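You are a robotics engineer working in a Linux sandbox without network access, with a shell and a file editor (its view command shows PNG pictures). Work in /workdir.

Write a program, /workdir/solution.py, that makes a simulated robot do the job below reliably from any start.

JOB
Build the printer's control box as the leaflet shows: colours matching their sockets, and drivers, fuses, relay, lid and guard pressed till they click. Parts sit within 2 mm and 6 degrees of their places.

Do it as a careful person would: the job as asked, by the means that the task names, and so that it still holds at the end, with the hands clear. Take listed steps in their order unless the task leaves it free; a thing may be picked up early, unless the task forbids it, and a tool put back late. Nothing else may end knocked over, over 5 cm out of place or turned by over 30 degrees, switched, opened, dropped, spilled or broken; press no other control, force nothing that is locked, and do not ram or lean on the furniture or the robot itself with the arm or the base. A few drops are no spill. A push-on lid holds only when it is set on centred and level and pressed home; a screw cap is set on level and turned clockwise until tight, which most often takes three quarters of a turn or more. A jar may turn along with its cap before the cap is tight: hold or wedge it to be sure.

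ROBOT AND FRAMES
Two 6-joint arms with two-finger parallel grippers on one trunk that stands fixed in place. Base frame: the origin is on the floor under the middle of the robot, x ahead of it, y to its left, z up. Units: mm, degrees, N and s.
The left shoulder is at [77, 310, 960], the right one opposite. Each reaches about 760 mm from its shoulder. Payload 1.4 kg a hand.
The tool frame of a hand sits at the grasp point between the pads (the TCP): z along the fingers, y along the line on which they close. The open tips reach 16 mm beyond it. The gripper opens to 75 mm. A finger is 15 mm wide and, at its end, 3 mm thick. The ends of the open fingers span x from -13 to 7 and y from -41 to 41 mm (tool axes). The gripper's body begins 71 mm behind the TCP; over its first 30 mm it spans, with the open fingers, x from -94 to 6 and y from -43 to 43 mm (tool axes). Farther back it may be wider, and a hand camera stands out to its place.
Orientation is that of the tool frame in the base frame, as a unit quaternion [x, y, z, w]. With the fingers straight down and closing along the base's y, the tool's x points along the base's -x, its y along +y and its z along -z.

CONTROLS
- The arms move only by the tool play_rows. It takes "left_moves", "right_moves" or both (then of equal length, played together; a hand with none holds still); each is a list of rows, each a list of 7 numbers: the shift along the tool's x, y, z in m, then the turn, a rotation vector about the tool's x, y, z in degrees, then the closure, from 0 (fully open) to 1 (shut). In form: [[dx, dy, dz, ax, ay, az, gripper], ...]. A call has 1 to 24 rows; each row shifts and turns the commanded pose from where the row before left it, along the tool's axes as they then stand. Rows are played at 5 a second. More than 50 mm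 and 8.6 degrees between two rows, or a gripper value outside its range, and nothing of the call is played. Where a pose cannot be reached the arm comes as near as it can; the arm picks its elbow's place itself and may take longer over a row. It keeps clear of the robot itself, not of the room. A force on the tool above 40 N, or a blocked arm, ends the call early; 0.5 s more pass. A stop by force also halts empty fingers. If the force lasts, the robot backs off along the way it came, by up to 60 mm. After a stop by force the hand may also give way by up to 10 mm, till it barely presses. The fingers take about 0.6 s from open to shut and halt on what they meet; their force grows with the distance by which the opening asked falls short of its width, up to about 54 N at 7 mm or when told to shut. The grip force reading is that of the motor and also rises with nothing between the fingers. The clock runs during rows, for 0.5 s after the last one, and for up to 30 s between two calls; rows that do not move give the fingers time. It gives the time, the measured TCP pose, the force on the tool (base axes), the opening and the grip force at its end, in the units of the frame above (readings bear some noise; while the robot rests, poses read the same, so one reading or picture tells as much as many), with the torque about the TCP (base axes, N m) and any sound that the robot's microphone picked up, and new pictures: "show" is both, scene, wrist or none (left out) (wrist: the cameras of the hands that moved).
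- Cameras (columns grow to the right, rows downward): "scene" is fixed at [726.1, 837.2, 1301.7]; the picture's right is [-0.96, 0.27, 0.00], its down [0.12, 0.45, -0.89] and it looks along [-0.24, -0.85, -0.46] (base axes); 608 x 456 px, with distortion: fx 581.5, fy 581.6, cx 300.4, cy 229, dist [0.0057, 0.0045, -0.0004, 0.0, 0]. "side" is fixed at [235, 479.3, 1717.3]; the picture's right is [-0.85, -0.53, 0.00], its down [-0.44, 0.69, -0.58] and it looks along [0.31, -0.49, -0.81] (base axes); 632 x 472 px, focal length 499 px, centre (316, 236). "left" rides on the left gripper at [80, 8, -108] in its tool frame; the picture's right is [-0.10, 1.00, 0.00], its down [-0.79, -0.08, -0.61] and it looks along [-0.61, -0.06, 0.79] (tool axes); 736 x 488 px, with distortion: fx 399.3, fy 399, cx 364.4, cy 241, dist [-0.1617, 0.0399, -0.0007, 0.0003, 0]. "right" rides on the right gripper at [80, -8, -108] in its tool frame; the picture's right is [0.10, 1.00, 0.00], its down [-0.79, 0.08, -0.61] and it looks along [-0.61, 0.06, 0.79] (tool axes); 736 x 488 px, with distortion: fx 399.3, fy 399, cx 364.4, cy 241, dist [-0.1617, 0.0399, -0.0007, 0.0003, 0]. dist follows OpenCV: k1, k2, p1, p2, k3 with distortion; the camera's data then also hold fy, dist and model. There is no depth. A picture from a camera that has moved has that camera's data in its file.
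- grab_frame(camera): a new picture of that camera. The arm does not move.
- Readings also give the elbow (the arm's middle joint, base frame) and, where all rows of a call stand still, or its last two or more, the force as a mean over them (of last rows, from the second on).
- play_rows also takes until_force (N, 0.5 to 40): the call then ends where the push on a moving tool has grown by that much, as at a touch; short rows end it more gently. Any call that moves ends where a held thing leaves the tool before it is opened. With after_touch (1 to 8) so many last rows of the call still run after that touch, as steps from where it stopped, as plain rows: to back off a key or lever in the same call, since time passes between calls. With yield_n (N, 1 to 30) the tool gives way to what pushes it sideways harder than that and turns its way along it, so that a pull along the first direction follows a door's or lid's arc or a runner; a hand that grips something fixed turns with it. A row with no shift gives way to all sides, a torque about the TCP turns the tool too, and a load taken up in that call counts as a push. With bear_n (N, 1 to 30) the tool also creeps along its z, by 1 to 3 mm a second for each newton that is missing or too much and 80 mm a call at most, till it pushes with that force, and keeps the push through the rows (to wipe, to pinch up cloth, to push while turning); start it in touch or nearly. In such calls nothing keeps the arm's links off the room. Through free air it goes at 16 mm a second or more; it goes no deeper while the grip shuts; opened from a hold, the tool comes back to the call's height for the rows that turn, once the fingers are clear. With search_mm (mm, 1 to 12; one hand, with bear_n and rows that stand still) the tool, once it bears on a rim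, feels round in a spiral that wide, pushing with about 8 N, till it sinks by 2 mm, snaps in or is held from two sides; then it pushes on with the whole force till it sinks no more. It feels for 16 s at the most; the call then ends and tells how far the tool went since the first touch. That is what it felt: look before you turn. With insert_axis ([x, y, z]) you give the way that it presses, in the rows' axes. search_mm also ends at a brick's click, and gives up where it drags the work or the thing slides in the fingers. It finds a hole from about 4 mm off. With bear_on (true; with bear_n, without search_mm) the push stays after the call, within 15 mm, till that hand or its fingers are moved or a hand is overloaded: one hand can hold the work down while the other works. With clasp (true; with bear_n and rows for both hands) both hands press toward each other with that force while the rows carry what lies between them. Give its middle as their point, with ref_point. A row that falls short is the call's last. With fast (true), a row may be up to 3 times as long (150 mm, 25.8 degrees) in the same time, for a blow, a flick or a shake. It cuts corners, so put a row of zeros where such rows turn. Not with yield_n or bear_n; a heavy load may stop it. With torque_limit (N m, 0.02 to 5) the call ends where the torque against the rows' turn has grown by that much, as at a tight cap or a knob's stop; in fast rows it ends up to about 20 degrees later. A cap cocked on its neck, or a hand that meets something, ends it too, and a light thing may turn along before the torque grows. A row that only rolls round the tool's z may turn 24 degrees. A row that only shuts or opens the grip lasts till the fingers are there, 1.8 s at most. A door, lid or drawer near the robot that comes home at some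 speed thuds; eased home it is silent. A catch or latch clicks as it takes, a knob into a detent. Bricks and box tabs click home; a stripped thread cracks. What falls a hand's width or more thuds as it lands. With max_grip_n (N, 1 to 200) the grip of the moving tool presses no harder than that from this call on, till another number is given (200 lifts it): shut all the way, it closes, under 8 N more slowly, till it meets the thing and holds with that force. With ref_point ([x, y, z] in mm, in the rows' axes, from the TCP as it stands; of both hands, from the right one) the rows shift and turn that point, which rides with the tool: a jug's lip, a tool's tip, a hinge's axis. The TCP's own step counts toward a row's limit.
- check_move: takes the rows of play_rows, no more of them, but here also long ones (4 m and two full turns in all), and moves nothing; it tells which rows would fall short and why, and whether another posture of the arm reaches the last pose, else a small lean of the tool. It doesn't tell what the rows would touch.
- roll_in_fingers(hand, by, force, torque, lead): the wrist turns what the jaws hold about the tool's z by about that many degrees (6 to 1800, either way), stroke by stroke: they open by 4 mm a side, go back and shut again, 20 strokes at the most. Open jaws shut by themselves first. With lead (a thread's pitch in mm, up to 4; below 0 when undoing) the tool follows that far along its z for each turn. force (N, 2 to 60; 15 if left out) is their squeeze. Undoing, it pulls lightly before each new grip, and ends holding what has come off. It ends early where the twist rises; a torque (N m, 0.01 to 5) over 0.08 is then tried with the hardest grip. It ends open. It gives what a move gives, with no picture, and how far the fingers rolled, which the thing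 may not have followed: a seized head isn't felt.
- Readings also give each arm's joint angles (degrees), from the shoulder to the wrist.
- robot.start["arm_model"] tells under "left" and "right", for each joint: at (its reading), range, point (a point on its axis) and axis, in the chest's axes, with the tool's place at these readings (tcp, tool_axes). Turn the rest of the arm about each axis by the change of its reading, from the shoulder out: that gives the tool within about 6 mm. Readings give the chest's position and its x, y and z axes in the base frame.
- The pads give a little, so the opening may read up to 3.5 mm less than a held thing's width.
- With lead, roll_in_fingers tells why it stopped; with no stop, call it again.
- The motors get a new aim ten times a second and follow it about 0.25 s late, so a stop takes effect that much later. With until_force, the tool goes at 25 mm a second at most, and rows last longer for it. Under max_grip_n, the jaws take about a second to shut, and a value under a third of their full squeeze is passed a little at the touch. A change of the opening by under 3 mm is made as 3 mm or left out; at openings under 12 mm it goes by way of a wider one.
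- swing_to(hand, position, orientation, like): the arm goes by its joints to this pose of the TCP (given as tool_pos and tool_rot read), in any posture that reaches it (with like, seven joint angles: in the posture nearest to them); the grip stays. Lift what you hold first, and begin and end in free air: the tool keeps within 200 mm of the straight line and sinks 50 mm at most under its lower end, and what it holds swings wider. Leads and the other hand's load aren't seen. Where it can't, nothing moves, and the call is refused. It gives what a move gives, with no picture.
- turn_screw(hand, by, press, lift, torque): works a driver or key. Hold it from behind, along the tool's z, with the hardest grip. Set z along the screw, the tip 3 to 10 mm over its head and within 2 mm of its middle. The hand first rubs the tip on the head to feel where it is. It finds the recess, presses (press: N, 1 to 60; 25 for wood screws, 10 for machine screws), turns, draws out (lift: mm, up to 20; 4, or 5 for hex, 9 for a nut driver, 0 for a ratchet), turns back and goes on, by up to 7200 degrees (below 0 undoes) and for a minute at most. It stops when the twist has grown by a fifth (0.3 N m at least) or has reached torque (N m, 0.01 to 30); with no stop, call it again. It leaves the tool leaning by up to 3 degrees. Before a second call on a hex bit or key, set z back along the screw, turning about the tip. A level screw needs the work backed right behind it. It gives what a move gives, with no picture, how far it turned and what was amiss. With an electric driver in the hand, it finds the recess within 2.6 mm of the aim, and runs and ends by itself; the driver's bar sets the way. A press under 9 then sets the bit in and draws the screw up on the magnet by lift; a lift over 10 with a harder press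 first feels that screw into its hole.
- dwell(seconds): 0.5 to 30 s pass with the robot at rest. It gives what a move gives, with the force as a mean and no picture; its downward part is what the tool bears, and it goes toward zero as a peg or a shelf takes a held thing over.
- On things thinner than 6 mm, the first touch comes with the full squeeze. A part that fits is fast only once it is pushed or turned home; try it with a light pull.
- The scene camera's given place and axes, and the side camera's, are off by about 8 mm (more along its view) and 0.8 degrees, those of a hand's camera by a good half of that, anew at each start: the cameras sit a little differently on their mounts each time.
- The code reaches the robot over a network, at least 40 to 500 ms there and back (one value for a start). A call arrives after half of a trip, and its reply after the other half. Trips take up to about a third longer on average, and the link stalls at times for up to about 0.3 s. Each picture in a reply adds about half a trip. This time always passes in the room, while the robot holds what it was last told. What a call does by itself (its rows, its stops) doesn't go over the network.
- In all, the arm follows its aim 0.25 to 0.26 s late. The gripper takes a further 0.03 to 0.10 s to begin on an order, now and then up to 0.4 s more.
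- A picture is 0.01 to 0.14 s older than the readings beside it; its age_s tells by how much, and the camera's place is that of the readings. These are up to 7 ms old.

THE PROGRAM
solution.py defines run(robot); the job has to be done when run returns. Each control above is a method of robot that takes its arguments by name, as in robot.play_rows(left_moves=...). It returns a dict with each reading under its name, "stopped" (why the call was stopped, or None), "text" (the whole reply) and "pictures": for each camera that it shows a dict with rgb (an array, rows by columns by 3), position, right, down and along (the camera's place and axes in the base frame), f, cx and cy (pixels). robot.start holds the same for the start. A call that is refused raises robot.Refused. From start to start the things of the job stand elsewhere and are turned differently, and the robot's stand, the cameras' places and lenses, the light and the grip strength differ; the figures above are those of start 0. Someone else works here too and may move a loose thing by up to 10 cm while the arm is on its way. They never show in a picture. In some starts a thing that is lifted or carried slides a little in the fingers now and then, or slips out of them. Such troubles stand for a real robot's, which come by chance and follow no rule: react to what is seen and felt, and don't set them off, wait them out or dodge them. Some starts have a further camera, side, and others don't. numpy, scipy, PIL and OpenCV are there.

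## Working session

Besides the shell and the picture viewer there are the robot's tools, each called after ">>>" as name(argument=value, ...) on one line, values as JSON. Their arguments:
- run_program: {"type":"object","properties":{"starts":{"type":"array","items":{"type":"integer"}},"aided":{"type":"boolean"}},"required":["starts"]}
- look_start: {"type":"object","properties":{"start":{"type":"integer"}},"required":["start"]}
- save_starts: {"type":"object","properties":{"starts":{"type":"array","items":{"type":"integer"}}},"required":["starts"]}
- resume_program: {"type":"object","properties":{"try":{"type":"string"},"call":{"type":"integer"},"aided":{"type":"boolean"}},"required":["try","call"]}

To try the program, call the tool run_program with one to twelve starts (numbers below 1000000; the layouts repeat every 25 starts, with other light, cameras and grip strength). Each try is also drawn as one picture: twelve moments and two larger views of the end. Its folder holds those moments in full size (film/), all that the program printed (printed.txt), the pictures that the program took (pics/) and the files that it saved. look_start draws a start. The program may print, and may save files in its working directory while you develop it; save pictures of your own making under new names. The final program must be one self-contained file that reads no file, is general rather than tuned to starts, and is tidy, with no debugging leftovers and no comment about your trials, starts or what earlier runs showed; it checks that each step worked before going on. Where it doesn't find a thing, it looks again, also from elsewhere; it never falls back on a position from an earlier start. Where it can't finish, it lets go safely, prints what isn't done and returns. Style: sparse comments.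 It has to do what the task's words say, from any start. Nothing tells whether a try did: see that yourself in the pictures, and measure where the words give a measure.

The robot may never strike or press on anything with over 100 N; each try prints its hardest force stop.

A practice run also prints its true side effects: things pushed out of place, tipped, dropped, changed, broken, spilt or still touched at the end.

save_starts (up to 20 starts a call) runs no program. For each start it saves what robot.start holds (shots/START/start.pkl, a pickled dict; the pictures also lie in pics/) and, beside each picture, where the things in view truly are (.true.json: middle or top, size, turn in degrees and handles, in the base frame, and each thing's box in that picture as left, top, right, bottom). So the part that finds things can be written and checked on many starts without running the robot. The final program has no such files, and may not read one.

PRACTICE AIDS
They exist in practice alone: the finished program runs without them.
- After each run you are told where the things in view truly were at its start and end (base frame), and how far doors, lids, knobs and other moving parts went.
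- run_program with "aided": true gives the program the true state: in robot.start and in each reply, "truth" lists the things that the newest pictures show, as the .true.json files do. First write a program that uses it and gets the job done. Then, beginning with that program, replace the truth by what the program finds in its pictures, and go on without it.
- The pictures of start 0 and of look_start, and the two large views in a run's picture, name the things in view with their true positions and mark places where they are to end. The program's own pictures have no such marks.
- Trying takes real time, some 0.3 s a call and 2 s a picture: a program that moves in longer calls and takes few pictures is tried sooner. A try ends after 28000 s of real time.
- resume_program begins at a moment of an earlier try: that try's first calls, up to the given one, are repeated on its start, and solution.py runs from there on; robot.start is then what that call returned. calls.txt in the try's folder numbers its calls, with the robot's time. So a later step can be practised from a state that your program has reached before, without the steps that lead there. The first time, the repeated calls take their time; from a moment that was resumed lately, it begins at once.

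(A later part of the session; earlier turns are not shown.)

```bash
cd /workdir; cat > tools_list.py <<'E'
import json,glob,pickle,sys
import numpy as np
for s in range(int(sys.argv[1]),int(sys.argv[2])):
    th={}
    for f in glob.glob(f'shots/{s}/pics/*.true.json'):
        for t in json.load(open(f))['things']:
            if 'size' not in t: print('ODD',t); continue
            th[(t['name'],tuple(t['centre']))]=t
    st=pickle.load(open(f'shots/{s}/start.pkl','rb'))
    print('==',s,list(st['pictures']),st['left_tool_pos'],st['right_tool_pos'],st.get('chest position'), st['pictures']['scene']['position'])
    out=[]
    for k in sorted(th):
        t=th[k]
        if t['name'] in('stepper driver',) and any('driver' in o for o in out): continue
        out.append(f"{t['name'].split()[-1] if 'tray' not in t['name'] else t['name'][0]+'tray'} {[int(x) for x in t['centre']]} {int(t['yaw'])}/{t['tilt']}")
    print('   ','; '.join(out))
E
python3 tools_list.py 0 27
```

```text
== 0 ['scene', 'right', 'left', 'side'] [270.0, 455.6, 1005.2] [312.6, -109.5, 966.8] [0.0, 0.0, 960.1] [ 726.1  837.2 1301.7]
    fuse [505, 321, 764] -90/2; fuse [570, 321, 764] -90/2; btray [535, 211, 755] -90/0; fan [564, -421, 759] -38/0; lid [529, -210, 781] -91/0; case [602, -50, 761] -179/0; guard [560, -313, 758] -135/0; ltray [524, -288, 754] -91/0; board [539, 133, 765] -90/0; relay [524, -511, 758] -102/90; driver [505, 232, 765] -90/0
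== 1 ['scene', 'right', 'left', 'side'] [225.5, 505.1, 963.6] [263.7, -69.0, 966.9] [-0.2, 0.0, 960.0] [  31.6 -794.5 1173.2]
    cell [610, 540, 759] 0/0; cell [620, 575, 759] 0/0; fuse [439, 442, 764] -93/2; fuse [504, 439, 764] -93/2; btray [464, 331, 755] -93/0; fan [420, -242, 759] -91/0; lid [453, -110, 781] 126/0; case [472, 55, 761] 102/0; guard [467, -410, 754] -113/0; ltray [461, -205, 754] -91/0; board [465, 253, 765] -93/0; relay [458, -344, 762] 104/90; driver [435, 352, 765] -93/0
== 2 ['scene', 'right', 'left', 'side'] [301.8, 135.1, 967.2] [262.7, -76.6, 998.5] [0.0, 0.1, 960.0] [  39.1  744.  1075.9]
    fuse [476, 394, 764] -88/2; fuse [541, 397, 764] -88/2; btray [510, 286, 755] -88/0; fan [478, -303, 759] -90/0; lid [556, -204, 781] -95/0; case [567, 1, 761] -83/0; guard [489, -368, 758] 8/0; ltray [518, -265, 754] -90/0; board [518, 208, 765] -88/0; relay [542, -440, 758] 168/90; driver [478, 347, 765] -88/0
ODD {'name': 'brass insert', 'centre': [580.0, 340.0, 772.0], 'moves': 'slides', 'axis': [0.0, 0.0, -1.0], 'now': 0.0, 'shut_open': [0.0, 3.0], 'box': [517, 429, 525, 437]}
ODD {'name': 'brass insert', 'centre': [580.0, 340.0, 772.0], 'moves': 'slides', 'axis': [0.0, 0.0, -1.0], 'now': 0.0, 'shut_open': [0.0, 3.0], 'box': [151, 317, 155, 322]}
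ODD {'name': 'brass insert', 'centre': [580.0, 340.0, 772.0], 'moves': 'slides', 'axis': [0.0, 0.0, -1.0], 'now': 0.0, 'shut_open': [0.0, 3.0], 'box': [619, 339, 625, 344]}
ODD {'name': 'brass insert', 'centre': [580.0, 340.0, 772.0], 'moves': 'slides', 'axis': [0.0, 0.0, -1.0], 'now': 0.0, 'shut_open': [0.0, 3.0]}
== 3 ['scene', 'right', 'left', 'side'] [348.2, 188.8, 966.0] [254.4, -98.3, 1006.6] [-0.1, 0.1, 960.0] [ -20.7 1035.8 1410.9]
    fuse [404, 377, 764] -92/2; fuse [469, 374, 764] -92/2; btray [429, 266, 755] -92/0; fan [376, -298, 759] -92/0; lid [426, -184, 781] -92/0; case [398, 9, 761] 15/0; guard [478, -287, 758] 19/0; ltray [418, -262, 754] -92/0; board [431, 188, 765] -92/0; relay [481, -391, 762] 153/90; block [580, 340, 761] -82/0; driver [400, 287, 765] -92/0
ODD {'name': 'red lead', 'centre': [533.0, -520.0, 752.0], 'corners': [[609.0, -537.0, 755.0], [609.0, -503.0, 755.0], [470.0, -510.0, 752.0], [471.0, -534.0, 752.0]], 'top_z': 755.0}
ODD {'name': 'green lead', 'centre': [533.0, -588.0, 752.0], 'corners': [[609.0, -605.0, 755.0], [609.0, -571.0, 755.0], [466.0, -576.0, 752.0], [465.0, -601.0, 752.0]], 'top_z': 755.0}
ODD {'name': 'blue lead', 'centre': [533.0, -656.0, 752.0], 'corners': [[609.0, -673.0, 755.0], [609.0, -639.0, 755.0], [473.0, -644.0, 752.0], [471.0, -670.0, 752.0]], 'top_z': 755.0}
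ODD {'name': 'red lead', 'centre': [533.0, -520.0, 752.0], 'corners': [[609.0, -537.0, 755.0], [609.0, -503.0, 755.0], [470.0, -510.0, 752.0], [471.0, -534.0, 752.0]], 'top_z': 755.0, 'box': [355, 112, 404, 131]}
ODD {'name': 'green lead', 'centre': [533.0, -588.0, 752.0], 'corners': [[609.0, -605.0, 755.0], [609.0, -571.0, 755.0], [466.0, -576.0, 752.0], [465.0, -601.0, 752.0]], 'top_z': 755.0, 'box': [363, 101, 411, 119]}
ODD {'name': 'blue lead', 'centre': [533.0, -656.0, 752.0], 'corners': [[609.0, -673.0, 755.0], [609.0, -639.0, 755.0], [473.0, -644.0, 752.0], [471.0, -670.0, 752.0]], 'top_z': 755.0, 'box': [370, 90, 415, 107]}
ODD {'name': 'red lead', 'centre': [533.0, -520.0, 752.0], 'corners': [[609.0, -537.0, 755.0], [609.0, -503.0, 755.0], [470.0, -510.0, 752.0], [471.0, -534.0, 752.0]], 'top_z': 755.0, 'box': [243, 257, 277, 348]}
ODD {'name': 'green lead', 'centre': [533.0, -588.0, 752.0], 'corners': [[609.0, -605.0, 755.0], [609.0, -571.0, 755.0], [466.0, -576.0, 752.0], [465.0, -601.0, 752.0]], 'top_z': 755.0, 'box': [170, 249, 195, 271]}
ODD {'name': 'blue lead', 'centre': [533.0, -656.0, 752.0], 'corners': [[609.0, -673.0, 755.0], [609.0, -639.0, 755.0], [473.0, -644.0, 752.0], [471.0, -670.0, 752.0]], 'top_z': 755.0, 'box': [110, 249, 156, 309]}
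ODD {'name': 'red lead', 'centre': [533.0, -520.0, 752.0], 'corners': [[609.0, -537.0, 755.0], [609.0, -503.0, 755.0], [470.0, -510.0, 752.0], [471.0, -534.0, 752.0]], 'top_z': 755.0}
ODD {'name': 'green lead', 'centre': [533.0, -588.0, 752.0], 'corners': [[609.0, -605.0, 755.0], [609.0, -571.0, 755.0], [466.0, -576.0, 752.0], [465.0, -601.0, 752.0]], 'top_z': 755.0}
ODD {'name': 'blue lead', 'centre': [533.0, -656.0, 752.0], 'corners': [[609.0, -673.0, 755.0], [609.0, -639.0, 755.0], [473.0, -644.0, 752.0], [471.0, -670.0, 752.0]], 'top_z': 755.0}
== 4 ['scene', 'right', 'left', 'side'] [246.5, 481.9, 962.8] [273.4, -441.3, 963.5] [-0.1, -0.1, 959.7] [ 259.  657. 1616.]
    fuse [486, 381, 764] -86/2; fuse [551, 385, 764] -86/2; fan [465, -396, 759] -164/0; lid [510, -206, 781] -89/0; case [611, -3, 761] 172/0; guard [548, -321, 758] -89/0; ltray [507, -284, 754] -89/0; board [533, 196, 765] -86/0; relay [631, -351, 758] -66/90; driver [489, 333, 765] -86/0
ODD {'name': 'brass insert', 'centre': [580.0, 390.0, 772.0], 'moves': 'slides', 'axis': [0.0, 0.0, -1.0], 'now': 0.0, 'shut_open': [0.0, 3.0], 'box': [309, 448, 317, 456]}
ODD {'name': 'brass insert', 'centre': [580.0, 390.0, 772.0], 'moves': 'slides', 'axis': [0.0, 0.0, -1.0], 'now': 0.0, 'shut_open': [0.0, 3.0], 'box': [106, 317, 112, 323]}
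ODD {'name': 'brass insert', 'centre': [580.0, 390.0, 772.0], 'moves': 'slides', 'axis': [0.0, 0.0, -1.0], 'now': 0.0, 'shut_open': [0.0, 3.0], 'box': [646, 354, 654, 361]}
ODD {'name': 'brass insert', 'centre': [580.0, 390.0, 772.0], 'moves': 'slides', 'axis': [0.0, 0.0, -1.0], 'now': 0.0, 'shut_open': [0.0, 3.0]}
== 5 ['scene', 'right', 'left', 'side'] [302.0, 258.4, 994.8] [265.7, -56.4, 966.2] [0.2, -0.0, 959.9] [  10.8  775.4 1263.8]
    fuse [370, 438, 764] -85/2; fuse [435, 444, 764] -85/2; btray [410, 331, 755] -85/0; fan [386, -328, 759] -93/0; lid [377, -192, 781] -60/0; case [404, 60, 761] 55/0; guard [450, -328, 758] -68/0; ltray [405, -209, 754] -89/0; board [422, 254, 765] -85/0; relay [457, -401, 758] -171/90; block [580, 390, 761] -82/0; driver [375, 390, 765] -85/0
ODD {'name': 'brass insert', 'centre': [530.0, 290.0, 772.0], 'moves': 'slides', 'axis': [0.0, 0.0, -1.0], 'now': 0.0, 'shut_open': [0.0, 3.0]}
ODD {'name': 'brass insert', 'centre': [530.0, 290.0, 772.0], 'moves': 'slides', 'axis': [0.0, 0.0, -1.0], 'now': 0.0, 'shut_open': [0.0, 3.0], 'box': [99, 350, 108, 357]}
ODD {'name': 'brass insert', 'centre': [530.0, 290.0, 772.0], 'moves': 'slides', 'axis': [0.0, 0.0, -1.0], 'now': 0.0, 'shut_open': [0.0, 3.0], 'box': [669, 325, 677, 331]}
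ODD {'name': 'brass insert', 'centre': [530.0, 290.0, 772.0], 'moves': 'slides', 'axis': [0.0, 0.0, -1.0], 'now': 0.0, 'shut_open': [0.0, 3.0], 'box': [574, 235, 583, 244]}
== 6 ['scene', 'right', 'left', 'side'] [311.7, 111.2, 969.2] [293.2, -157.5, 1005.9] [0.1, 0.1, 960.1] [ 143.   760.5 1181.9]
    fuse [345, 319, 764] -88/2; fuse [410, 321, 764] -88/2; btray [379, 210, 755] -88/0; fan [334, -430, 759] 150/0; lid [384, -217, 781] 33/0; case [411, -39, 761] -89/0; guard [361, -335, 758] -51/0; ltray [370, -301, 754] -86/0; board [387, 133, 765] -88/0; relay [483, -507, 758] 98/90; block [530, 290, 761] -82/0; driver [347, 271, 765] -88/0
== 7 ['scene', 'right', 'left', 'side'] [265.4, 461.9, 963.0] [315.5, -102.6, 968.0] [0.2, -0.0, 960.0] [ 118.  -862.6 1193.4]
    cell [660, 440, 759] 0/0; fuse [507, 334, 764] -97/2; fuse [571, 326, 764] -97/2; btray [524, 221, 755] -97/0; fan [481, -388, 759] 156/0; lid [528, -242, 781] -93/0; case [540, -40, 761] -167/0; guard [560, -405, 758] 143/0; ltray [519, -320, 754] -93/0; board [520, 143, 765] -97/0; relay [470, -458, 762] 143/90; driver [497, 244, 765] -97/0
== 8 ['scene', 'right', 'left', 'side'] [251.1, 476.3, 962.7] [309.9, -117.5, 965.7] [-0.1, 0.1, 959.9] [  51.4 -802.1 1173.3]
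    fuse [500, 380, 764] -94/2; fuse [565, 376, 764] -94/2; btray [523, 269, 755] -94/0; fan [484, -334, 759] -87/0; lid [543, -237, 781] 13/0; case [598, -17, 761] -77/0; guard [494, -418, 758] -56/0; ltray [521, -294, 754] -87/0; board [522, 191, 765] -94/0; relay [600, -385, 762] 130/90; driver [494, 291, 765] -94/0
== 9 ['scene', 'right', 'left', 'side'] [246.6, 487.4, 963.2] [313.1, -109.7, 967.6] [-0.1, 0.1, 960.0] [ 818.2  681.3 1509.7]
    cell [610, 490, 759] 0/0; cell [620, 525, 759] 0/0; fuse [448, 383, 764] -89/2; fuse [513, 384, 764] -89/2; btray [480, 274, 755] -89/0; fan [518, -448, 755] 1/0; lid [470, -163, 781] -92/0; case [513, 6, 761] -15/0; guard [413, -375, 758] -27/0; ltray [463, -241, 754] -92/0; board [486, 196, 765] -89/0; relay [484, -386, 762] 73/90; driver [449, 293, 765] -89/0
ODD {'name': 'red lead', 'centre': [483.0, -570.0, 752.0], 'corners': [[559.0, -587.0, 755.0], [559.0, -553.0, 755.0], [420.0, -560.0, 752.0], [421.0, -584.0, 752.0]], 'top_z': 755.0, 'box': [73, 125, 133, 165]}
ODD {'name': 'green lead', 'centre': [483.0, -638.0, 752.0], 'corners': [[559.0, -655.0, 755.0], [559.0, -621.0, 755.0], [416.0, -626.0, 752.0], [415.0, -651.0, 752.0]], 'top_z': 755.0, 'box': [55, 110, 116, 150]}
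ODD {'name': 'red lead', 'centre': [483.0, -570.0, 752.0], 'corners': [[559.0, -587.0, 755.0], [559.0, -553.0, 755.0], [420.0, -560.0, 752.0], [421.0, -584.0, 752.0]], 'top_z': 755.0, 'box': [344, 194, 376, 206]}
ODD {'name': 'green lead', 'centre': [483.0, -638.0, 752.0], 'corners': [[559.0, -655.0, 755.0], [559.0, -621.0, 755.0], [416.0, -626.0, 752.0], [415.0, -651.0, 752.0]], 'top_z': 755.0, 'box': [354, 189, 376, 197]}
ODD {'name': 'red lead', 'centre': [483.0, -570.0, 752.0], 'corners': [[559.0, -587.0, 755.0], [559.0, -553.0, 755.0], [420.0, -560.0, 752.0], [421.0, -584.0, 752.0]], 'top_z': 755.0, 'box': [238, 195, 268, 291]}
ODD {'name': 'green lead', 'centre': [483.0, -638.0, 752.0], 'corners': [[559.0, -655.0, 755.0], [559.0, -621.0, 755.0], [416.0, -626.0, 752.0], [415.0, -651.0, 752.0]], 'top_z': 755.0, 'box': [163, 187, 202, 234]}
ODD {'name': 'red lead', 'centre': [483.0, -570.0, 752.0], 'corners': [[559.0, -587.0, 755.0], [559.0, -553.0, 755.0], [420.0, -560.0, 752.0], [421.0, -584.0, 752.0]], 'top_z': 755.0}
ODD {'name': 'green lead', 'centre': [483.0, -638.0, 752.0], 'corners': [[559.0, -655.0, 755.0], [559.0, -621.0, 755.0], [416.0, -626.0, 752.0], [415.0, -651.0, 752.0]], 'top_z': 755.0}
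== 10 ['scene', 'right', 'left', 'side'] [311.4, 110.7, 968.8] [266.7, -458.6, 1022.0] [-0.1, -0.1, 960.0] [-129.9  972.7 1285.2]
    fuse [418, 330, 764] -89/2; fuse [483, 331, 764] -89/2; btray [450, 221, 755] -89/0; fan [433, -363, 759] 46/0; lid [424, -235, 781] 103/0; case [485, -49, 761] 7/0; guard [515, -350, 758] 149/0; ltray [451, -325, 754] -89/0; board [456, 143, 765] -89/0; relay [591, -366, 758] 159/90; driver [419, 283, 765] -89/0
== 11 ['scene', 'right', 'left', 'side'] [232.8, 499.7, 1002.6] [260.8, -67.6, 989.6] [-0.0, 0.0, 960.1] [ 168.3 -808.8 1166.4]
    fuse [445, 437, 764] -94/2; fuse [510, 432, 764] -94/2; btray [467, 325, 755] -94/0; fan [450, -318, 759] -32/0; lid [433, -141, 781] -41/0; case [457, 36, 761] -151/0; guard [512, -272, 758] -87/0; ltray [470, -237, 754] -87/0; board [466, 247, 765] -94/0; relay [546, -375, 762] 132/90; driver [439, 348, 765] -94/0
== 12 ['scene', 'right', 'left', 'side'] [251.4, 478.0, 1027.0] [258.5, -76.9, 987.5] [0.1, 0.1, 960.1] [ -58.4  737.4 1308.1]
    cell [560, 490, 759] 0/0; cell [570, 525, 759] 0/0; fuse [395, 396, 764] -96/2; fuse [460, 390, 764] -96/2; btray [414, 284, 755] -96/0; fan [435, -322, 759] -110/0; lid [417, -209, 781] -88/0; case [526, -32, 761] 159/0; guard [396, -421, 758] -169/0; ltray [416, -287, 754] -88/0; board [412, 206, 765] -96/0; relay [472, -422, 762] -6/90; driver [386, 307, 765] -96/0
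ODD {'name': 'brass insert', 'centre': [630.0, 340.0, 772.0], 'moves': 'slides', 'axis': [0.0, 0.0, -1.0], 'now': 0.0, 'shut_open': [0.0, 3.0], 'box': [485, 454, 493, 462]}
ODD {'name': 'brass insert', 'centre': [630.0, 340.0, 772.0], 'moves': 'slides', 'axis': [0.0, 0.0, -1.0], 'now': 0.0, 'shut_open': [0.0, 3.0], 'box': [149, 325, 155, 329]}
ODD {'name': 'brass insert', 'centre': [630.0, 340.0, 772.0], 'moves': 'slides', 'axis': [0.0, 0.0, -1.0], 'now': 0.0, 'shut_open': [0.0, 3.0], 'box': [639, 370, 646, 376]}
ODD {'name': 'brass insert', 'centre': [630.0, 340.0, 772.0], 'moves': 'slides', 'axis': [0.0, 0.0, -1.0], 'now': 0.0, 'shut_open': [0.0, 3.0]}
== 13 ['scene', 'right', 'left', 'side'] [309.7, 118.0, 967.7] [300.4, -143.4, 967.0] [-0.1, 0.2, 960.0] [  11.4 1068.7 1335.7]
    fuse [429, 347, 764] -89/2; fuse [494, 348, 764] -89/2; btray [460, 238, 755] -89/0; fan [468, -369, 759] -43/0; lid [483, -171, 781] -176/0; case [519, -11, 761] -16/0; guard [505, -308, 758] -91/0; ltray [465, -270, 754] -91/0; board [466, 160, 765] -89/0; relay [429, -422, 762] 131/90; block [630, 340, 761] -82/0; driver [429, 299, 765] -89/0
ODD {'name': 'brass insert', 'centre': [580.0, 290.0, 772.0], 'moves': 'slides', 'axis': [0.0, 0.0, -1.0], 'now': 0.0, 'shut_open': [0.0, 3.0]}
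ODD {'name': 'brass insert', 'centre': [580.0, 290.0, 772.0], 'moves': 'slides', 'axis': [0.0, 0.0, -1.0], 'now': 0.0, 'shut_open': [0.0, 3.0], 'box': [61, 335, 70, 342]}
ODD {'name': 'brass insert', 'centre': [580.0, 290.0, 772.0], 'moves': 'slides', 'axis': [0.0, 0.0, -1.0], 'now': 0.0, 'shut_open': [0.0, 3.0], 'box': [663, 353, 671, 360]}
ODD {'name': 'brass insert', 'centre': [580.0, 290.0, 772.0], 'moves': 'slides', 'axis': [0.0, 0.0, -1.0], 'now': 0.0, 'shut_open': [0.0, 3.0]}
== 14 ['scene', 'right', 'left', 'side'] [316.4, 101.5, 968.0] [296.8, -150.7, 966.9] [-0.0, -0.0, 959.9] [ 166.6  799.4 1149.8]
    fuse [368, 340, 764] -83/2; fuse [433, 348, 764] -83/2; btray [411, 235, 755] -83/0; fan [388, -439, 759] -101/0; lid [435, -232, 781] -159/0; case [418, -34, 761] 155/0; guard [396, -348, 758] 124/0; ltray [415, -327, 754] -88/0; board [425, 158, 765] -83/0; relay [550, -520, 761] -97/180; block [580, 290, 761] -82/0; driver [374, 293, 765] -83/0
ODD {'name': 'red lead', 'centre': [483.0, -420.0, 752.0], 'corners': [[559.0, -437.0, 755.0], [559.0, -403.0, 755.0], [420.0, -410.0, 752.0], [421.0, -434.0, 752.0]], 'top_z': 755.0, 'box': [116, 147, 173, 176]}
ODD {'name': 'green lead', 'centre': [483.0, -488.0, 752.0], 'corners': [[559.0, -505.0, 755.0], [559.0, -471.0, 755.0], [416.0, -476.0, 752.0], [415.0, -501.0, 752.0]], 'top_z': 755.0, 'box': [104, 134, 161, 162]}
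ODD {'name': 'blue lead', 'centre': [483.0, -556.0, 752.0], 'corners': [[559.0, -573.0, 755.0], [559.0, -539.0, 755.0], [423.0, -544.0, 752.0], [421.0, -570.0, 752.0]], 'top_z': 755.0, 'box': [92, 124, 146, 150]}
ODD {'name': 'red lead', 'centre': [483.0, -420.0, 752.0], 'corners': [[559.0, -437.0, 755.0], [559.0, -403.0, 755.0], [420.0, -410.0, 752.0], [421.0, -434.0, 752.0]], 'top_z': 755.0, 'box': [276, 187, 336, 194]}
< truncated lines 75-84 >
.../0; board [453, 290, 765] -92/0; plug [574, -403, 755] 1/90; relay [420, -319, 758] 78/90; driver [421, 389, 765] -92/0
== 16 ['scene', 'right', 'left', 'side'] [271.8, 447.5, 961.7] [296.3, -149.7, 995.5] [-0.1, -0.0, 959.8] [ 221.4 -964.2 1080.3]
    cell [660, 390, 759] 0/0; cell [670, 425, 759] 0/0; fuse [470, 294, 764] -89/2; fuse [535, 295, 764] -89/2; btray [502, 185, 755] -89/0; fan [474, -432, 759] -90/0; lid [519, -316, 781] -90/0; case [531, -108, 761] 86/0; guard [459, -501, 758] -148/0; ltray [514, -394, 754] -90/0; board [509, 107, 765] -89/0; relay [520, -408, 762] 55/90; driver [471, 246, 765] -89/0
ODD {'name': 'brass insert', 'centre': [580.0, 390.0, 772.0], 'moves': 'slides', 'axis': [0.0, 0.0, -1.0], 'now': 0.0, 'shut_open': [0.0, 3.0]}
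ODD {'name': 'brass insert', 'centre': [580.0, 390.0, 772.0], 'moves': 'slides', 'axis': [0.0, 0.0, -1.0], 'now': 0.0, 'shut_open': [0.0, 3.0], 'box': [147, 325, 153, 329]}
ODD {'name': 'brass insert', 'centre': [580.0, 390.0, 772.0], 'moves': 'slides', 'axis': [0.0, 0.0, -1.0], 'now': 0.0, 'shut_open': [0.0, 3.0], 'box': [655, 344, 663, 349]}
ODD {'name': 'brass insert', 'centre': [580.0, 390.0, 772.0], 'moves': 'slides', 'axis': [0.0, 0.0, -1.0], 'now': 0.0, 'shut_open': [0.0, 3.0]}
== 17 ['scene', 'right', 'left', 'side'] [302.8, 256.1, 1023.1] [266.9, -65.9, 966.2] [-0.1, -0.1, 960.0] [  64.3 1183.9 1285.2]
    fuse [366, 442, 764] -90/2; fuse [431, 442, 764] -90/2; btray [395, 332, 755] -90/0; fan [379, -340, 759] -110/0; lid [446, -158, 781] -19/0; case [463, 45, 761] 28/0; guard [469, -275, 758] 87/0; ltray [422, -227, 754] -90/0; board [399, 254, 765] -90/0; relay [363, -285, 762] -163/90; block [580, 390, 761] -82/0; driver [365, 352, 765] -90/0
ODD {'name': 'red lead', 'centre': [533.0, -520.0, 752.0], 'corners': [[609.0, -537.0, 755.0], [609.0, -503.0, 755.0], [470.0, -510.0, 752.0], [471.0, -534.0, 752.0]], 'top_z': 755.0, 'box': [79, 197, 129, 232]}
ODD {'name': 'green lead', 'centre': [533.0, -588.0, 752.0], 'corners': [[609.0, -605.0, 755.0], [609.0, -571.0, 755.0], [466.0, -576.0, 752.0], [465.0, -601.0, 752.0]], 'top_z': 755.0, 'box': [60, 189, 112, 223]}
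ODD {'name': 'red lead', 'centre': [533.0, -520.0, 752.0], 'corners': [[609.0, -537.0, 755.0], [609.0, -503.0, 755.0], [470.0, -510.0, 752.0], [471.0, -534.0, 752.0]], 'top_z': 755.0, 'box': [309, 155, 319, 163]}
ODD {'name': 'green lead', 'centre': [533.0, -588.0, 752.0], 'corners': [[609.0, -605.0, 755.0], [609.0, -571.0, 755.0], [466.0, -576.0, 752.0], [465.0, -601.0, 752.0]], 'top_z': 755.0}
ODD {'name': 'red lead', 'centre': [533.0, -520.0, 752.0], 'corners': [[609.0, -537.0, 755.0], [609.0, -503.0, 755.0], [470.0, -510.0, 752.0], [471.0, -534.0, 752.0]], 'top_z': 755.0, 'box': [279, 241, 319, 329]}
ODD {'name': 'green lead', 'centre': [533.0, -588.0, 752.0], 'corners': [[609.0, -605.0, 755.0], [609.0, -571.0, 755.0], [466.0, -576.0, 752.0], [465.0, -601.0, 752.0]], 'top_z': 755.0, 'box': [259, 286, 267, 327]}
ODD {'name': 'red lead', 'centre': [533.0, -520.0, 752.0], 'corners': [[609.0, -537.0, 755.0], [609.0, -503.0, 755.0], [470.0, -510.0, 752.0], [471.0, -534.0, 752.0]], 'top_z': 755.0}
ODD {'name': 'green lead', 'centre': [533.0, -588.0, 752.0], 'corners': [[609.0, -605.0, 755.0], [609.0, -571.0, 755.0], [466.0, -576.0, 752.0], [465.0, -601.0, 752.0]], 'top_z': 755.0}
== 18 ['scene', 'right', 'left', 'side'] [254.4, 472.6, 963.6] [270.0, -450.2, 997.3] [0.0, -0.0, 959.9] [ 306.   890.4 1278.6]
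    fuse [488, 382, 764] -87/2; fuse [553, 385, 764] -87/2; btray [523, 274, 755] -87/0; fan [501, -399, 759] 105/0; lid [527, -170, 781] 171/0; case [600, -7, 761] -13/0; guard [543, -321, 758] 72/0; ltray [524, -262, 754] -90/0; board [532, 196, 765] -87/0; relay [594, -464, 758] 117/90; driver [490, 334, 765] -87/0
ODD {'name': 'soldering iron cord', 'centre': [656.0, -278.0, 756.0], 'corners': [[800.0, -315.0, 775.0], [748.0, -234.0, 753.0], [542.0, -278.0, 753.0], [551.0, -336.0, 767.0]], 'top_z': 786.0, 'box': [388, 238, 525, 304]}
ODD {'name': 'soldering iron cord', 'centre': [656.0, -278.0, 756.0], 'corners': [[800.0, -315.0, 775.0], [748.0, -234.0, 753.0], [542.0, -278.0, 753.0], [551.0, -336.0, 767.0]], 'top_z': 786.0, 'box': [20, 283, 152, 409]}
ODD {'name': 'soldering iron cord', 'centre': [656.0, -278.0, 756.0], 'corners': [[800.0, -315.0, 775.0], [748.0, -234.0, 753.0], [542.0, -278.0, 753.0], [551.0, -336.0, 767.0]], 'top_z': 786.0, 'box': [257, 225, 333, 356]}
ODD {'name': 'soldering iron cord', 'centre': [656.0, -278.0, 756.0], 'corners': [[800.0, -315.0, 775.0], [748.0, -234.0, 753.0], [542.0, -278.0, 753.0], [551.0, -336.0, 767.0]], 'top_z': 786.0}
== 19 ['scene', 'right', 'left', 'side'] [264.0, 59.9, 969.2] [359.4, -241.5, 966.1] [0.0, 0.1, 959.9] [1014.3  207.5 1507.7]
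    fuse [401, 279, 764] -94/2; fuse [466, 274, 764] -94/2; btray [424, 167, 755] -94/0; fan [363, -431, 759] 120/0; lid [426, -277, 781] -92/0; case [493, -100, 761] -89/0; guard [481, -489, 758] -17/0; ltray [419, -354, 754] -92/0; board [423, 89, 765] -94/0; relay [402, -504, 762] -94/90; iron [675, -340, 789] -90/2; driver [395, 189, 765] -94/0
ODD {'name': 'red lead', 'centre': [433.0, -470.0, 752.0], 'corners': [[509.0, -487.0, 755.0], [509.0, -453.0, 755.0], [370.0, -460.0, 752.0], [371.0, -484.0, 752.0]], 'top_z': 755.0, 'box': [107, 124, 164, 154]}
ODD {'name': 'green lead', 'centre': [433.0, -538.0, 752.0], 'corners': [[509.0, -555.0, 755.0], [509.0, -521.0, 755.0], [366.0, -526.0, 752.0], [365.0, -551.0, 752.0]], 'top_z': 755.0, 'box': [94, 110, 152, 140]}
ODD {'name': 'red lead', 'centre': [433.0, -470.0, 752.0], 'corners': [[509.0, -487.0, 755.0], [509.0, -453.0, 755.0], [370.0, -460.0, 752.0], [371.0, -484.0, 752.0]], 'top_z': 755.0, 'box': [436, 184, 497, 206]}
ODD {'name': 'green lead', 'centre': [433.0, -538.0, 752.0], 'corners': [[509.0, -555.0, 755.0], [509.0, -521.0, 755.0], [366.0, -526.0, 752.0], [365.0, -551.0, 752.0]], 'top_z': 755.0, 'box': [453, 176, 515, 198]}
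ODD {'name': 'red lead', 'centre': [433.0, -470.0, 752.0], 'corners': [[509.0, -487.0, 755.0], [509.0, -453.0, 755.0], [370.0, -460.0, 752.0], [371.0, -484.0, 752.0]], 'top_z': 755.0, 'box': [268, 144, 320, 273]}
ODD {'name': 'green lead', 'centre': [433.0, -538.0, 752.0], 'corners': [[509.0, -555.0, 755.0], [509.0, -521.0, 755.0], [366.0, -526.0, 752.0], [365.0, -551.0, 752.0]], 'top_z': 755.0, 'box': [193, 136, 246, 248]}
ODD {'name': 'red lead', 'centre': [433.0, -470.0, 752.0], 'corners': [[509.0, -487.0, 755.0], [509.0, -453.0, 755.0], [370.0, -460.0, 752.0], [371.0, -484.0, 752.0]], 'top_z': 755.0}
ODD {'name': 'green lead', 'centre': [433.0, -538.0, 752.0], 'corners': [[509.0, -555.0, 755.0], [509.0, -521.0, 755.0], [366.0, -526.0, 752.0], [365.0, -551.0, 752.0]], 'top_z': 755.0}
== 20 ['scene', 'right', 'left', 'side'] [315.3, 242.4, 994.3] [295.3, -405.3, 963.5] [0.0, 0.0, 959.9] [-210.2  602.1 1246.9]
    fuse [384, 436, 764] -87/2; fuse [449, 440, 764] -87/2; btray [420, 328, 755] -87/0; fan [415, -333, 759] 97/0; lid [430, -120, 781] -91/0; case [506, 56, 761] 158/0; guard [492, -242, 758] 149/0; board [430, 250, 765] -87/0; plug [524, -453, 755] 1/90; relay [428, -249, 762] -140/90; driver [387, 388, 765] -87/0
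ODD {'name': 'brass insert', 'centre': [580.0, 340.0, 772.0], 'moves': 'slides', 'axis': [0.0, 0.0, -1.0], 'now': 0.0, 'shut_open': [0.0, 3.0]}
ODD {'name': 'brass insert', 'centre': [580.0, 340.0, 772.0], 'moves': 'slides', 'axis': [0.0, 0.0, -1.0], 'now': 0.0, 'shut_open': [0.0, 3.0], 'box': [77, 341, 85, 346]}
ODD {'name': 'brass insert', 'centre': [580.0, 340.0, 772.0], 'moves': 'slides', 'axis': [0.0, 0.0, -1.0], 'now': 0.0, 'shut_open': [0.0, 3.0], 'box': [628, 323, 636, 330]}
ODD {'name': 'brass insert', 'centre': [580.0, 340.0, 772.0], 'moves': 'slides', 'axis': [0.0, 0.0, -1.0], 'now': 0.0, 'shut_open': [0.0, 3.0]}
== 21 ['scene', 'right', 'left', 'side'] [365.4, 222.1, 966.9] [318.5, -87.7, 966.6] [0.1, 0.1, 960.0] [  64.8  803.5 1095.3]
    fuse [406, 409, 764] -89/2; fuse [471, 410, 764] -89/2; btray [437, 300, 755] -89/0; fan [363, -398, 759] 142/0; lid [381, -226, 781] -78/0; case [438, 4, 761] 96/0; guard [434, -377, 758] -24/0; ltray [400, -265, 754] -91/0; board [443, 222, 765] -89/0; relay [529, -366, 758] 84/90; block [580, 340, 761] -82/0; driver [407, 319, 765] -89/0
ODD {'name': 'red lead', 'centre': [533.0, -470.0, 752.0], 'corners': [[609.0, -487.0, 755.0], [609.0, -453.0, 755.0], [470.0, -460.0, 752.0], [471.0, -484.0, 752.0]], 'top_z': 755.0, 'box': [407, 429, 491, 472]}
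ODD {'name': 'green lead', 'centre': [533.0, -538.0, 752.0], 'corners': [[609.0, -555.0, 755.0], [609.0, -521.0, 755.0], [466.0, -526.0, 752.0], [465.0, -551.0, 752.0]], 'top_z': 755.0, 'box': [481, 465, 501, 472]}
ODD {'name': 'blue lead', 'centre': [533.0, -606.0, 752.0], 'corners': [[609.0, -623.0, 755.0], [609.0, -589.0, 755.0], [473.0, -594.0, 752.0], [471.0, -620.0, 752.0]], 'top_z': 755.0}
ODD {'name': 'red lead', 'centre': [533.0, -470.0, 752.0], 'corners': [[609.0, -487.0, 755.0], [609.0, -453.0, 755.0], [470.0, -460.0, 752.0], [471.0, -484.0, 752.0]], 'top_z': 755.0, 'box': [342, 207, 403, 218]}
ODD {'name': 'green lead', 'centre': [533.0, -538.0, 752.0], 'corners': [[609.0, -555.0, 755.0], [609.0, -521.0, 755.0], [466.0, -526.0, 752.0], [465.0, -551.0, 752.0]], 'top_z': 755.0, 'box': [351, 201, 412, 213]}
ODD {'name': 'blue lead', 'centre': [533.0, -606.0, 752.0], 'corners': [[609.0, -623.0, 755.0], [609.0, -589.0, 755.0], [473.0, -594.0, 752.0], [471.0, -620.0, 752.0]], 'top_z': 755.0, 'box': [360, 197, 417, 206]}
ODD {'name': 'red lead', 'centre': [533.0, -470.0, 752.0], 'corners': [[609.0, -487.0, 755.0], [609.0, -453.0, 755.0], [470.0, -460.0, 752.0], [471.0, -484.0, 752.0]], 'top_z': 755.0, 'box': [292, 240, 337, 332]}
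ODD {'name': 'green lead', 'centre': [533.0, -538.0, 752.0], 'corners': [[609.0, -555.0, 755.0], [609.0, -521.0, 755.0], [466.0, -526.0, 752.0], [465.0, -551.0, 752.0]], 'top_z': 755.0, 'box': [265, 245, 279, 329]}
ODD {'name': 'blue lead', 'centre': [533.0, -606.0, 752.0], 'corners': [[609.0, -623.0, 755.0], [609.0, -589.0, 755.0], [473.0, -594.0, 752.0], [471.0, -620.0, 752.0]], 'top_z': 755.0, 'box': [170, 238, 208, 280]}
ODD {'name': 'red lead', 'centre': [533.0, -470.0, 752.0], 'corners': [[609.0, -487.0, 755.0], [609.0, -453.0, 755.0], [470.0, -460.0, 752.0], [471.0, -484.0, 752.0]], 'top_z': 755.0}
ODD {'name': 'green lead', 'centre': [533.0, -538.0, 752.0], 'corners': [[609.0, -555.0, 755.0], [609.0, -521.0, 755.0], [466.0, -526.0, 752.0], [465.0, -551.0, 752.0]], 'top_z': 755.0}
ODD {'name': 'blue lead', 'centre': [533.0, -606.0, 752.0], 'corners': [[609.0, -623.0, 755.0], [609.0, -589.0, 755.0], [473.0, -594.0, 752.0], [471.0, -620.0, 752.0]], 'top_z': 755.0}
== 22 ['scene', 'right', 'left', 'side'] [336.5, 207.6, 966.4] [286.3, -423.1, 964.6] [-0.1, 0.1, 959.8] [ 118.1  848.7 1064.1]
    fuse [464, 447, 764] -89/2; fuse [529, 448, 764] -89/2; btray [495, 338, 755] -89/0; fan [461, -336, 759] 78/0; lid [525, -214, 781] 7/0; case [623, 58, 761] 72/0; guard [556, -322, 758] 52/0; board [501, 260, 765] -89/0; relay [496, -391, 758] -177/90; driver [465, 358, 765] -89/0
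== 23 ['scene', 'right', 'left', 'side'] [282.3, 438.0, 1012.7] [329.5, -217.0, 967.0] [0.1, -0.2, 959.9] [-3.0000e-01 -9.1320e+02  1.2078e+03]
    cell [610, 390, 759] 0/0; cell [620, 425, 759] 0/0; fuse [420, 294, 764] -91/2; fuse [485, 293, 764] -91/2; btray [447, 184, 755] -91/0; fan [414, -445, 759] -132/0; lid [473, -287, 781] -90/0; case [546, -96, 761] -15/0; guard [514, -425, 758] -85/0; ltray [468, -365, 754] -90/0; board [450, 106, 765] -91/0; relay [585, -549, 758] 55/90; driver [418, 205, 765] -91/0
ODD {'name': 'red lead', 'centre': [483.0, -470.0, 752.0], 'corners': [[559.0, -487.0, 755.0], [559.0, -453.0, 755.0], [420.0, -460.0, 752.0], [421.0, -484.0, 752.0]], 'top_z': 755.0, 'box': [38, 184, 102, 224]}
ODD {'name': 'green lead', 'centre': [483.0, -538.0, 752.0], 'corners': [[559.0, -555.0, 755.0], [559.0, -521.0, 755.0], [416.0, -526.0, 752.0], [415.0, -551.0, 752.0]], 'top_z': 755.0, 'box': [18, 173, 82, 212]}
ODD {'name': 'red lead', 'centre': [483.0, -470.0, 752.0], 'corners': [[559.0, -487.0, 755.0], [559.0, -453.0, 755.0], [420.0, -460.0, 752.0], [421.0, -484.0, 752.0]], 'top_z': 755.0, 'box': [335, 181, 368, 188]}
ODD {'name': 'green lead', 'centre': [483.0, -538.0, 752.0], 'corners': [[559.0, -555.0, 755.0], [559.0, -521.0, 755.0], [416.0, -526.0, 752.0], [415.0, -551.0, 752.0]], 'top_z': 755.0, 'box': [345, 174, 373, 180]}
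ODD {'name': 'red lead', 'centre': [483.0, -470.0, 752.0], 'corners': [[559.0, -487.0, 755.0], [559.0, -453.0, 755.0], [420.0, -460.0, 752.0], [421.0, -484.0, 752.0]], 'top_z': 755.0, 'box': [285, 201, 331, 309]}
ODD {'name': 'green lead', 'centre': [483.0, -538.0, 752.0], 'corners': [[559.0, -555.0, 755.0], [559.0, -521.0, 755.0], [416.0, -526.0, 752.0], [415.0, -551.0, 752.0]], 'top_z': 755.0, 'box': [217, 194, 267, 305]}
ODD {'name': 'red lead', 'centre': [483.0, -470.0, 752.0], 'corners': [[559.0, -487.0, 755.0], [559.0, -453.0, 755.0], [420.0, -460.0, 752.0], [421.0, -484.0, 752.0]], 'top_z': 755.0}
ODD {'name': 'green lead', 'centre': [483.0, -538.0, 752.0], 'corners': [[559.0, -555.0, 755.0], [559.0, -521.0, 755.0], [416.0, -526.0, 752.0], [415.0, -551.0, 752.0]], 'top_z': 755.0}
== 24 ['scene', 'right', 'left', 'side'] [347.4, 190.2, 967.0] [285.5, -423.8, 962.7] [0.0, -0.1, 959.9] [ 111.3 1162.6 1298. ]
    fuse [456, 441, 764] -95/2; fuse [521, 435, 764] -95/2; btray [477, 329, 755] -95/0; fan [517, -362, 759] 69/0; lid [478, -181, 781] -94/0; case [449, 8, 761] -36/0; guard [440, -284, 758] 9/0; ltray [468, -259, 754] -94/0; board [476, 251, 765] -95/0; relay [445, -347, 762] -130/90; driver [449, 351, 765] -95/0
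== 25 ['scene', 'right', 'left', 'side'] [267.6, 456.4, 992.0] [295.8, -154.0, 1007.1] [-0.2, -0.2, 960.0] [ -26.8 -849.9 1081.7]
    fuse [506, 321, 764] -90/2; fuse [571, 321, 764] -90/2; btray [535, 211, 755] -90/0; fan [564, -421, 759] -38/0; lid [529, -210, 781] -91/0; case [602, -51, 761] -179/0; guard [560, -313, 758] -135/0; ltray [523, -288, 754] -91/0; board [539, 133, 765] -90/0; relay [524, -511, 758] -102/90; driver [505, 231, 765] -90/0
== 26 ['scene', 'right', 'left', 'side'] [225.1, 504.7, 963.9] [319.6, -90.7, 967.8] [0.0, -0.0, 960.1] [ 115.8 -835.9 1157.9]
    cell [610, 540, 759] 0/0; fuse [439, 442, 764] -93/2; fuse [504, 439, 764] -93/2; btray [464, 331, 755] -93/0; fan [420, -242, 759] -91/0; lid [453, -110, 781] 126/0; case [472, 55, 761] 102/0; guard [467, -410, 754] -113/0; ltray [461, -205, 754] -91/0; board [465, 253, 765] -93/0; relay [458, -344, 762] 104/90; iron [725, -190, 789] -90/2; driver [435, 352, 765] -93/0
```

```bash
cd /workdir; mkdir -p v; python3 -c "
import cv2,numpy as np
ims=[]
for s in range(12):
    im=cv2.imread(f'shots/{s}/pics/000_side.png'); im=cv2.resize(im,(474,354),interpolation=cv2.INTER_AREA); cv2.putText(im,str(s),(5,20),0,0.7,(0,0,255),2); ims.append(im)
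cv2.imwrite('v/a.png',np.vstack([np.hstack(ims[i:i+4]) for i in range(0,12,4)]))
im=cv2.imread('shots/0/pics/000_side.png')[20:280,90:320]
cv2.imwrite('v/b.png',cv2.resize(im,None,fx=4,fy=4,interpolation=cv2.INTER_CUBIC))
"
```

```text
(no output)
```

View /workdir/v/a.png

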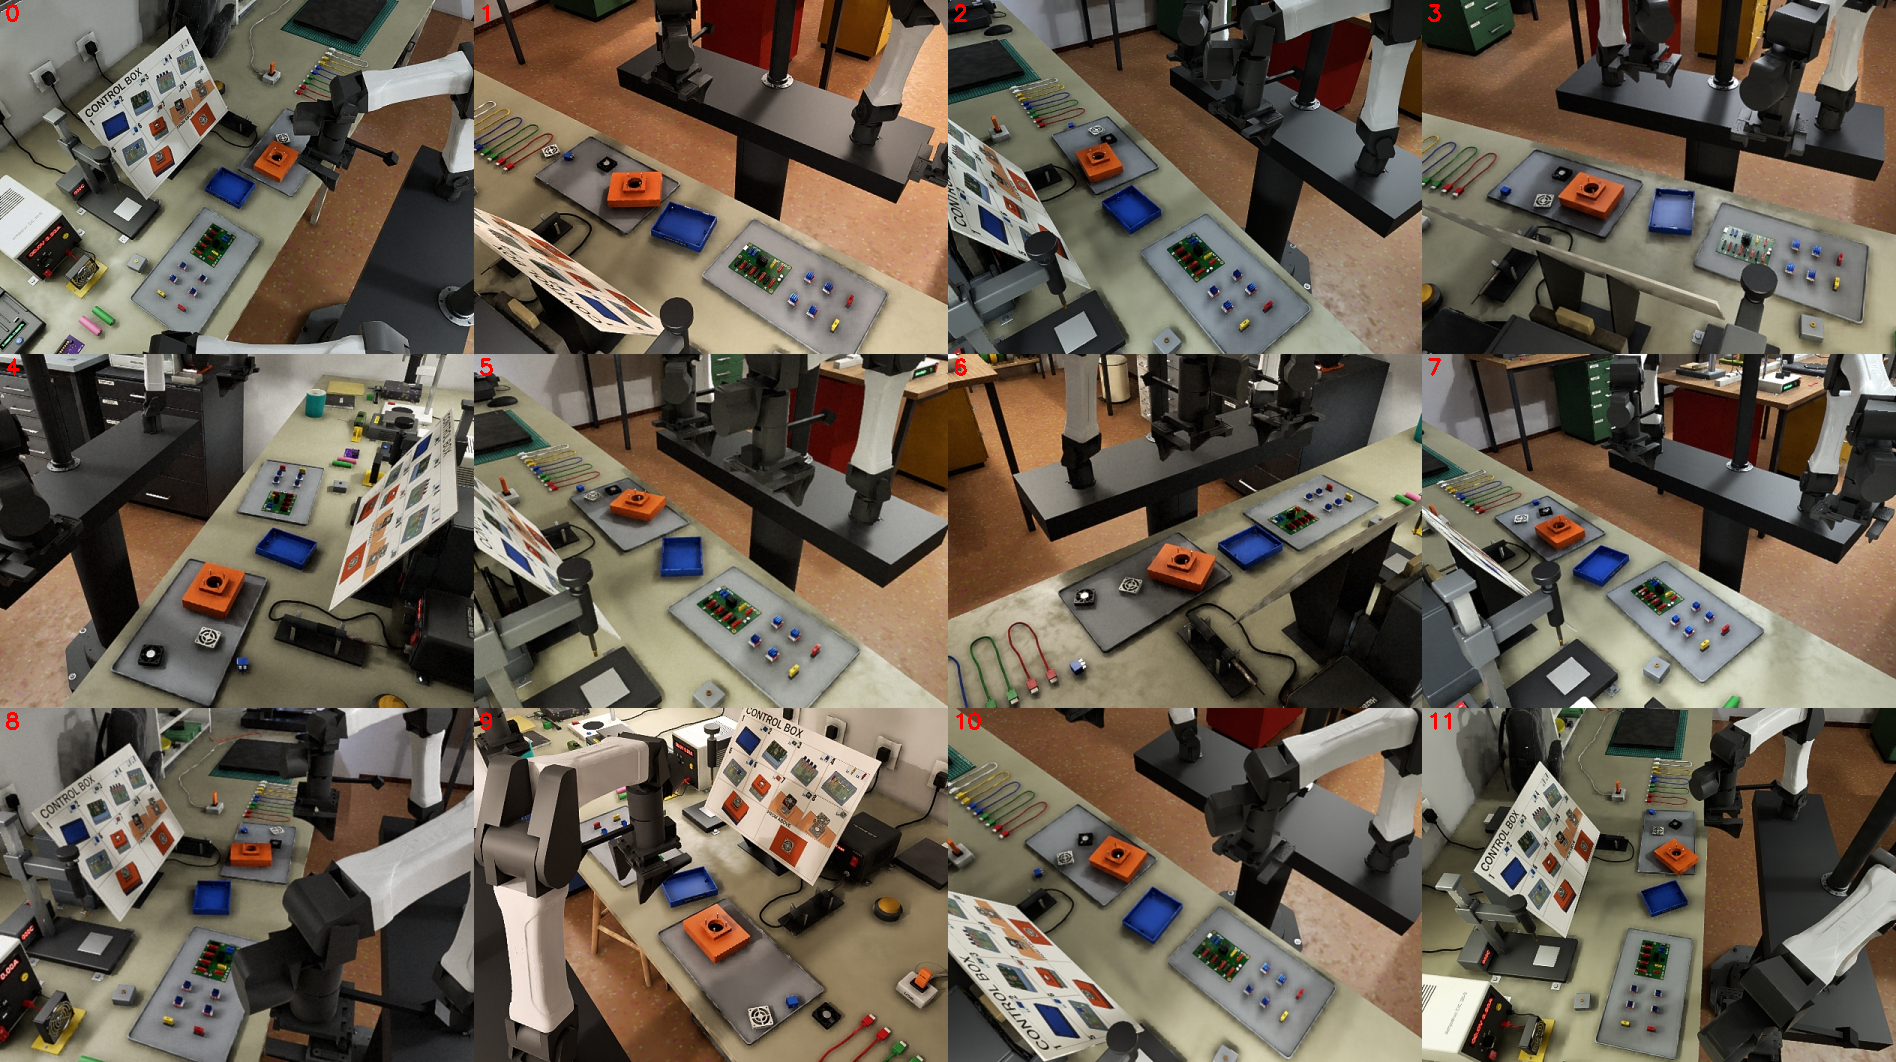

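View /workdir/v/b.png

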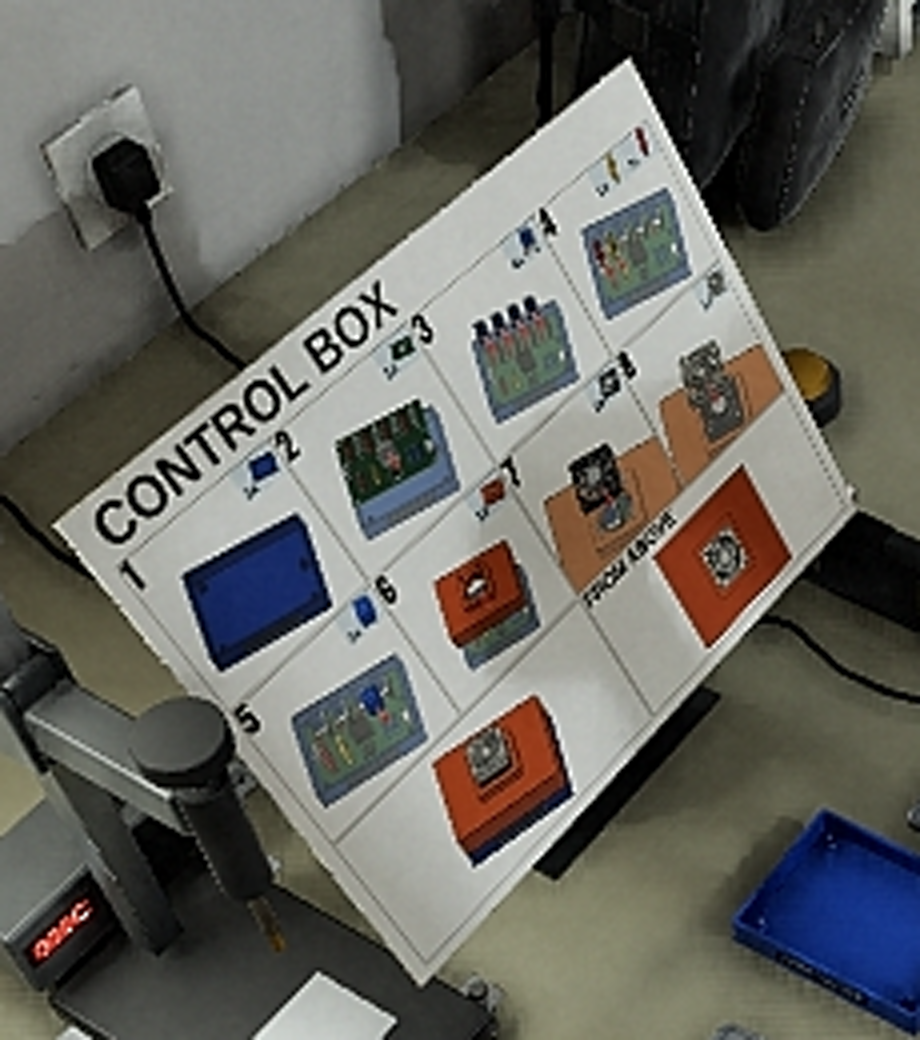

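```bash
cd /workdir; cat > solution.py <<'E'
import numpy as np, pickle, os, sys
from scipy.spatial.transform import Rotation as Rot
np.set_printoptions(precision=1, suppress=True)
LOG=[]
DOWN=np.diag([-1.,1,-1])
def Rz(a): return Rot.from_euler('z',a,degrees=True).as_matrix()
def Ry(a): return Rot.from_euler('y',a,degrees=True).as_matrix()
class Arm:
    def __init__(s,robot,h):
        s.r=robot; s.h=h; s.g=0.
        s.p=np.array(robot.start[h+'_tool_pos']); s.R=Rot.from_quat(robot.start[h+'_tool_rot']).as_matrix()
    def go(s,p,R,g=None,show='wrist',step=30,**k):
        if g is not None: s.g=g
        p=np.array(p,float)
        rv=Rot.from_matrix(s.R.T@R).as_rotvec()
        n=int(max(1,np.ceil(np.linalg.norm(p-s.p)/step),np.ceil(np.degrees(np.linalg.norm(rv))/8)))
        rows=[];d=(p-s.p)/n;Rc=s.R
        for i in range(n):
            rows.append(list(Rc.T@d/1000)+list(np.degrees(rv/n))+[s.g]); Rc=Rc@Rot.from_rotvec(rv/n).as_matrix()
        rows+= [[0]*6+[s.g]]*2
        while rows:
            kk=dict(k)
            if len(rows)<=24 and show: kk['show']=show
            o=s.r.play_rows(**{s.h+'_moves':[[float(x) for x in r] for r in rows[:24]]},**kk); rows=rows[24:]
        s.p=p;s.R=R
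        pm=np.array(o[s.h+'_tool_pos']);Rm=Rot.from_quat(o[s.h+'_tool_rot']).as_matrix()
        print(s.h,'cmd',p,'err',pm-p,'rot',np.degrees(Rot.from_matrix(Rm@R.T).as_rotvec()),'F',o[s.h+'_ft_force'],o['stopped'],o[s.h+'_joint angles'])
        LOG.append(o)
        return o
def run(robot):
    print(os.getcwd(),sys.path,os.listdir('.'),[m for m in dir(robot) if m[0]!='_'])
    R=Arm(robot,'right');L=Arm(robot,'left')
    o=R.go([420,-110,1000],Ry(-30)@DOWN); print(o['text'])
    R.go([560,-100,1010],Ry(-55)@DOWN)
    R.go([640,-130,1010],Ry(-55)@DOWN)
    R.go([640,-30,1010],Ry(-55)@DOWN)
    R.go([640,50,1010],Ry(-55)@DOWN)
    R.go([600,-50,900],DOWN)
    R.go([600,-50,830],DOWN)
    R.go([560,-50,830],DOWN)
    R.go([530,-210,880],DOWN)
    R.go([560,-313,850],DOWN)
    R.go([560,-313,790],DOWN)
    R.go([564,-421,790],DOWN)
    R.go([524,-511,790],DOWN)
    R.go([400,-400,950],DOWN)
    L.go([540,280,900],DOWN)
    L.go([540,280,810],DOWN)
    L.go([505,300,805],DOWN)
    L.go([540,133,810],DOWN)
    L.go([570,133,810],DOWN)
    L.go([540,133,810],Rz(-45)@DOWN)
    L.go([540,133,810],Rz(-90)@DOWN)
    pickle.dump(LOG,open('log.pkl','wb'))
E
```

```text
(no output)
```

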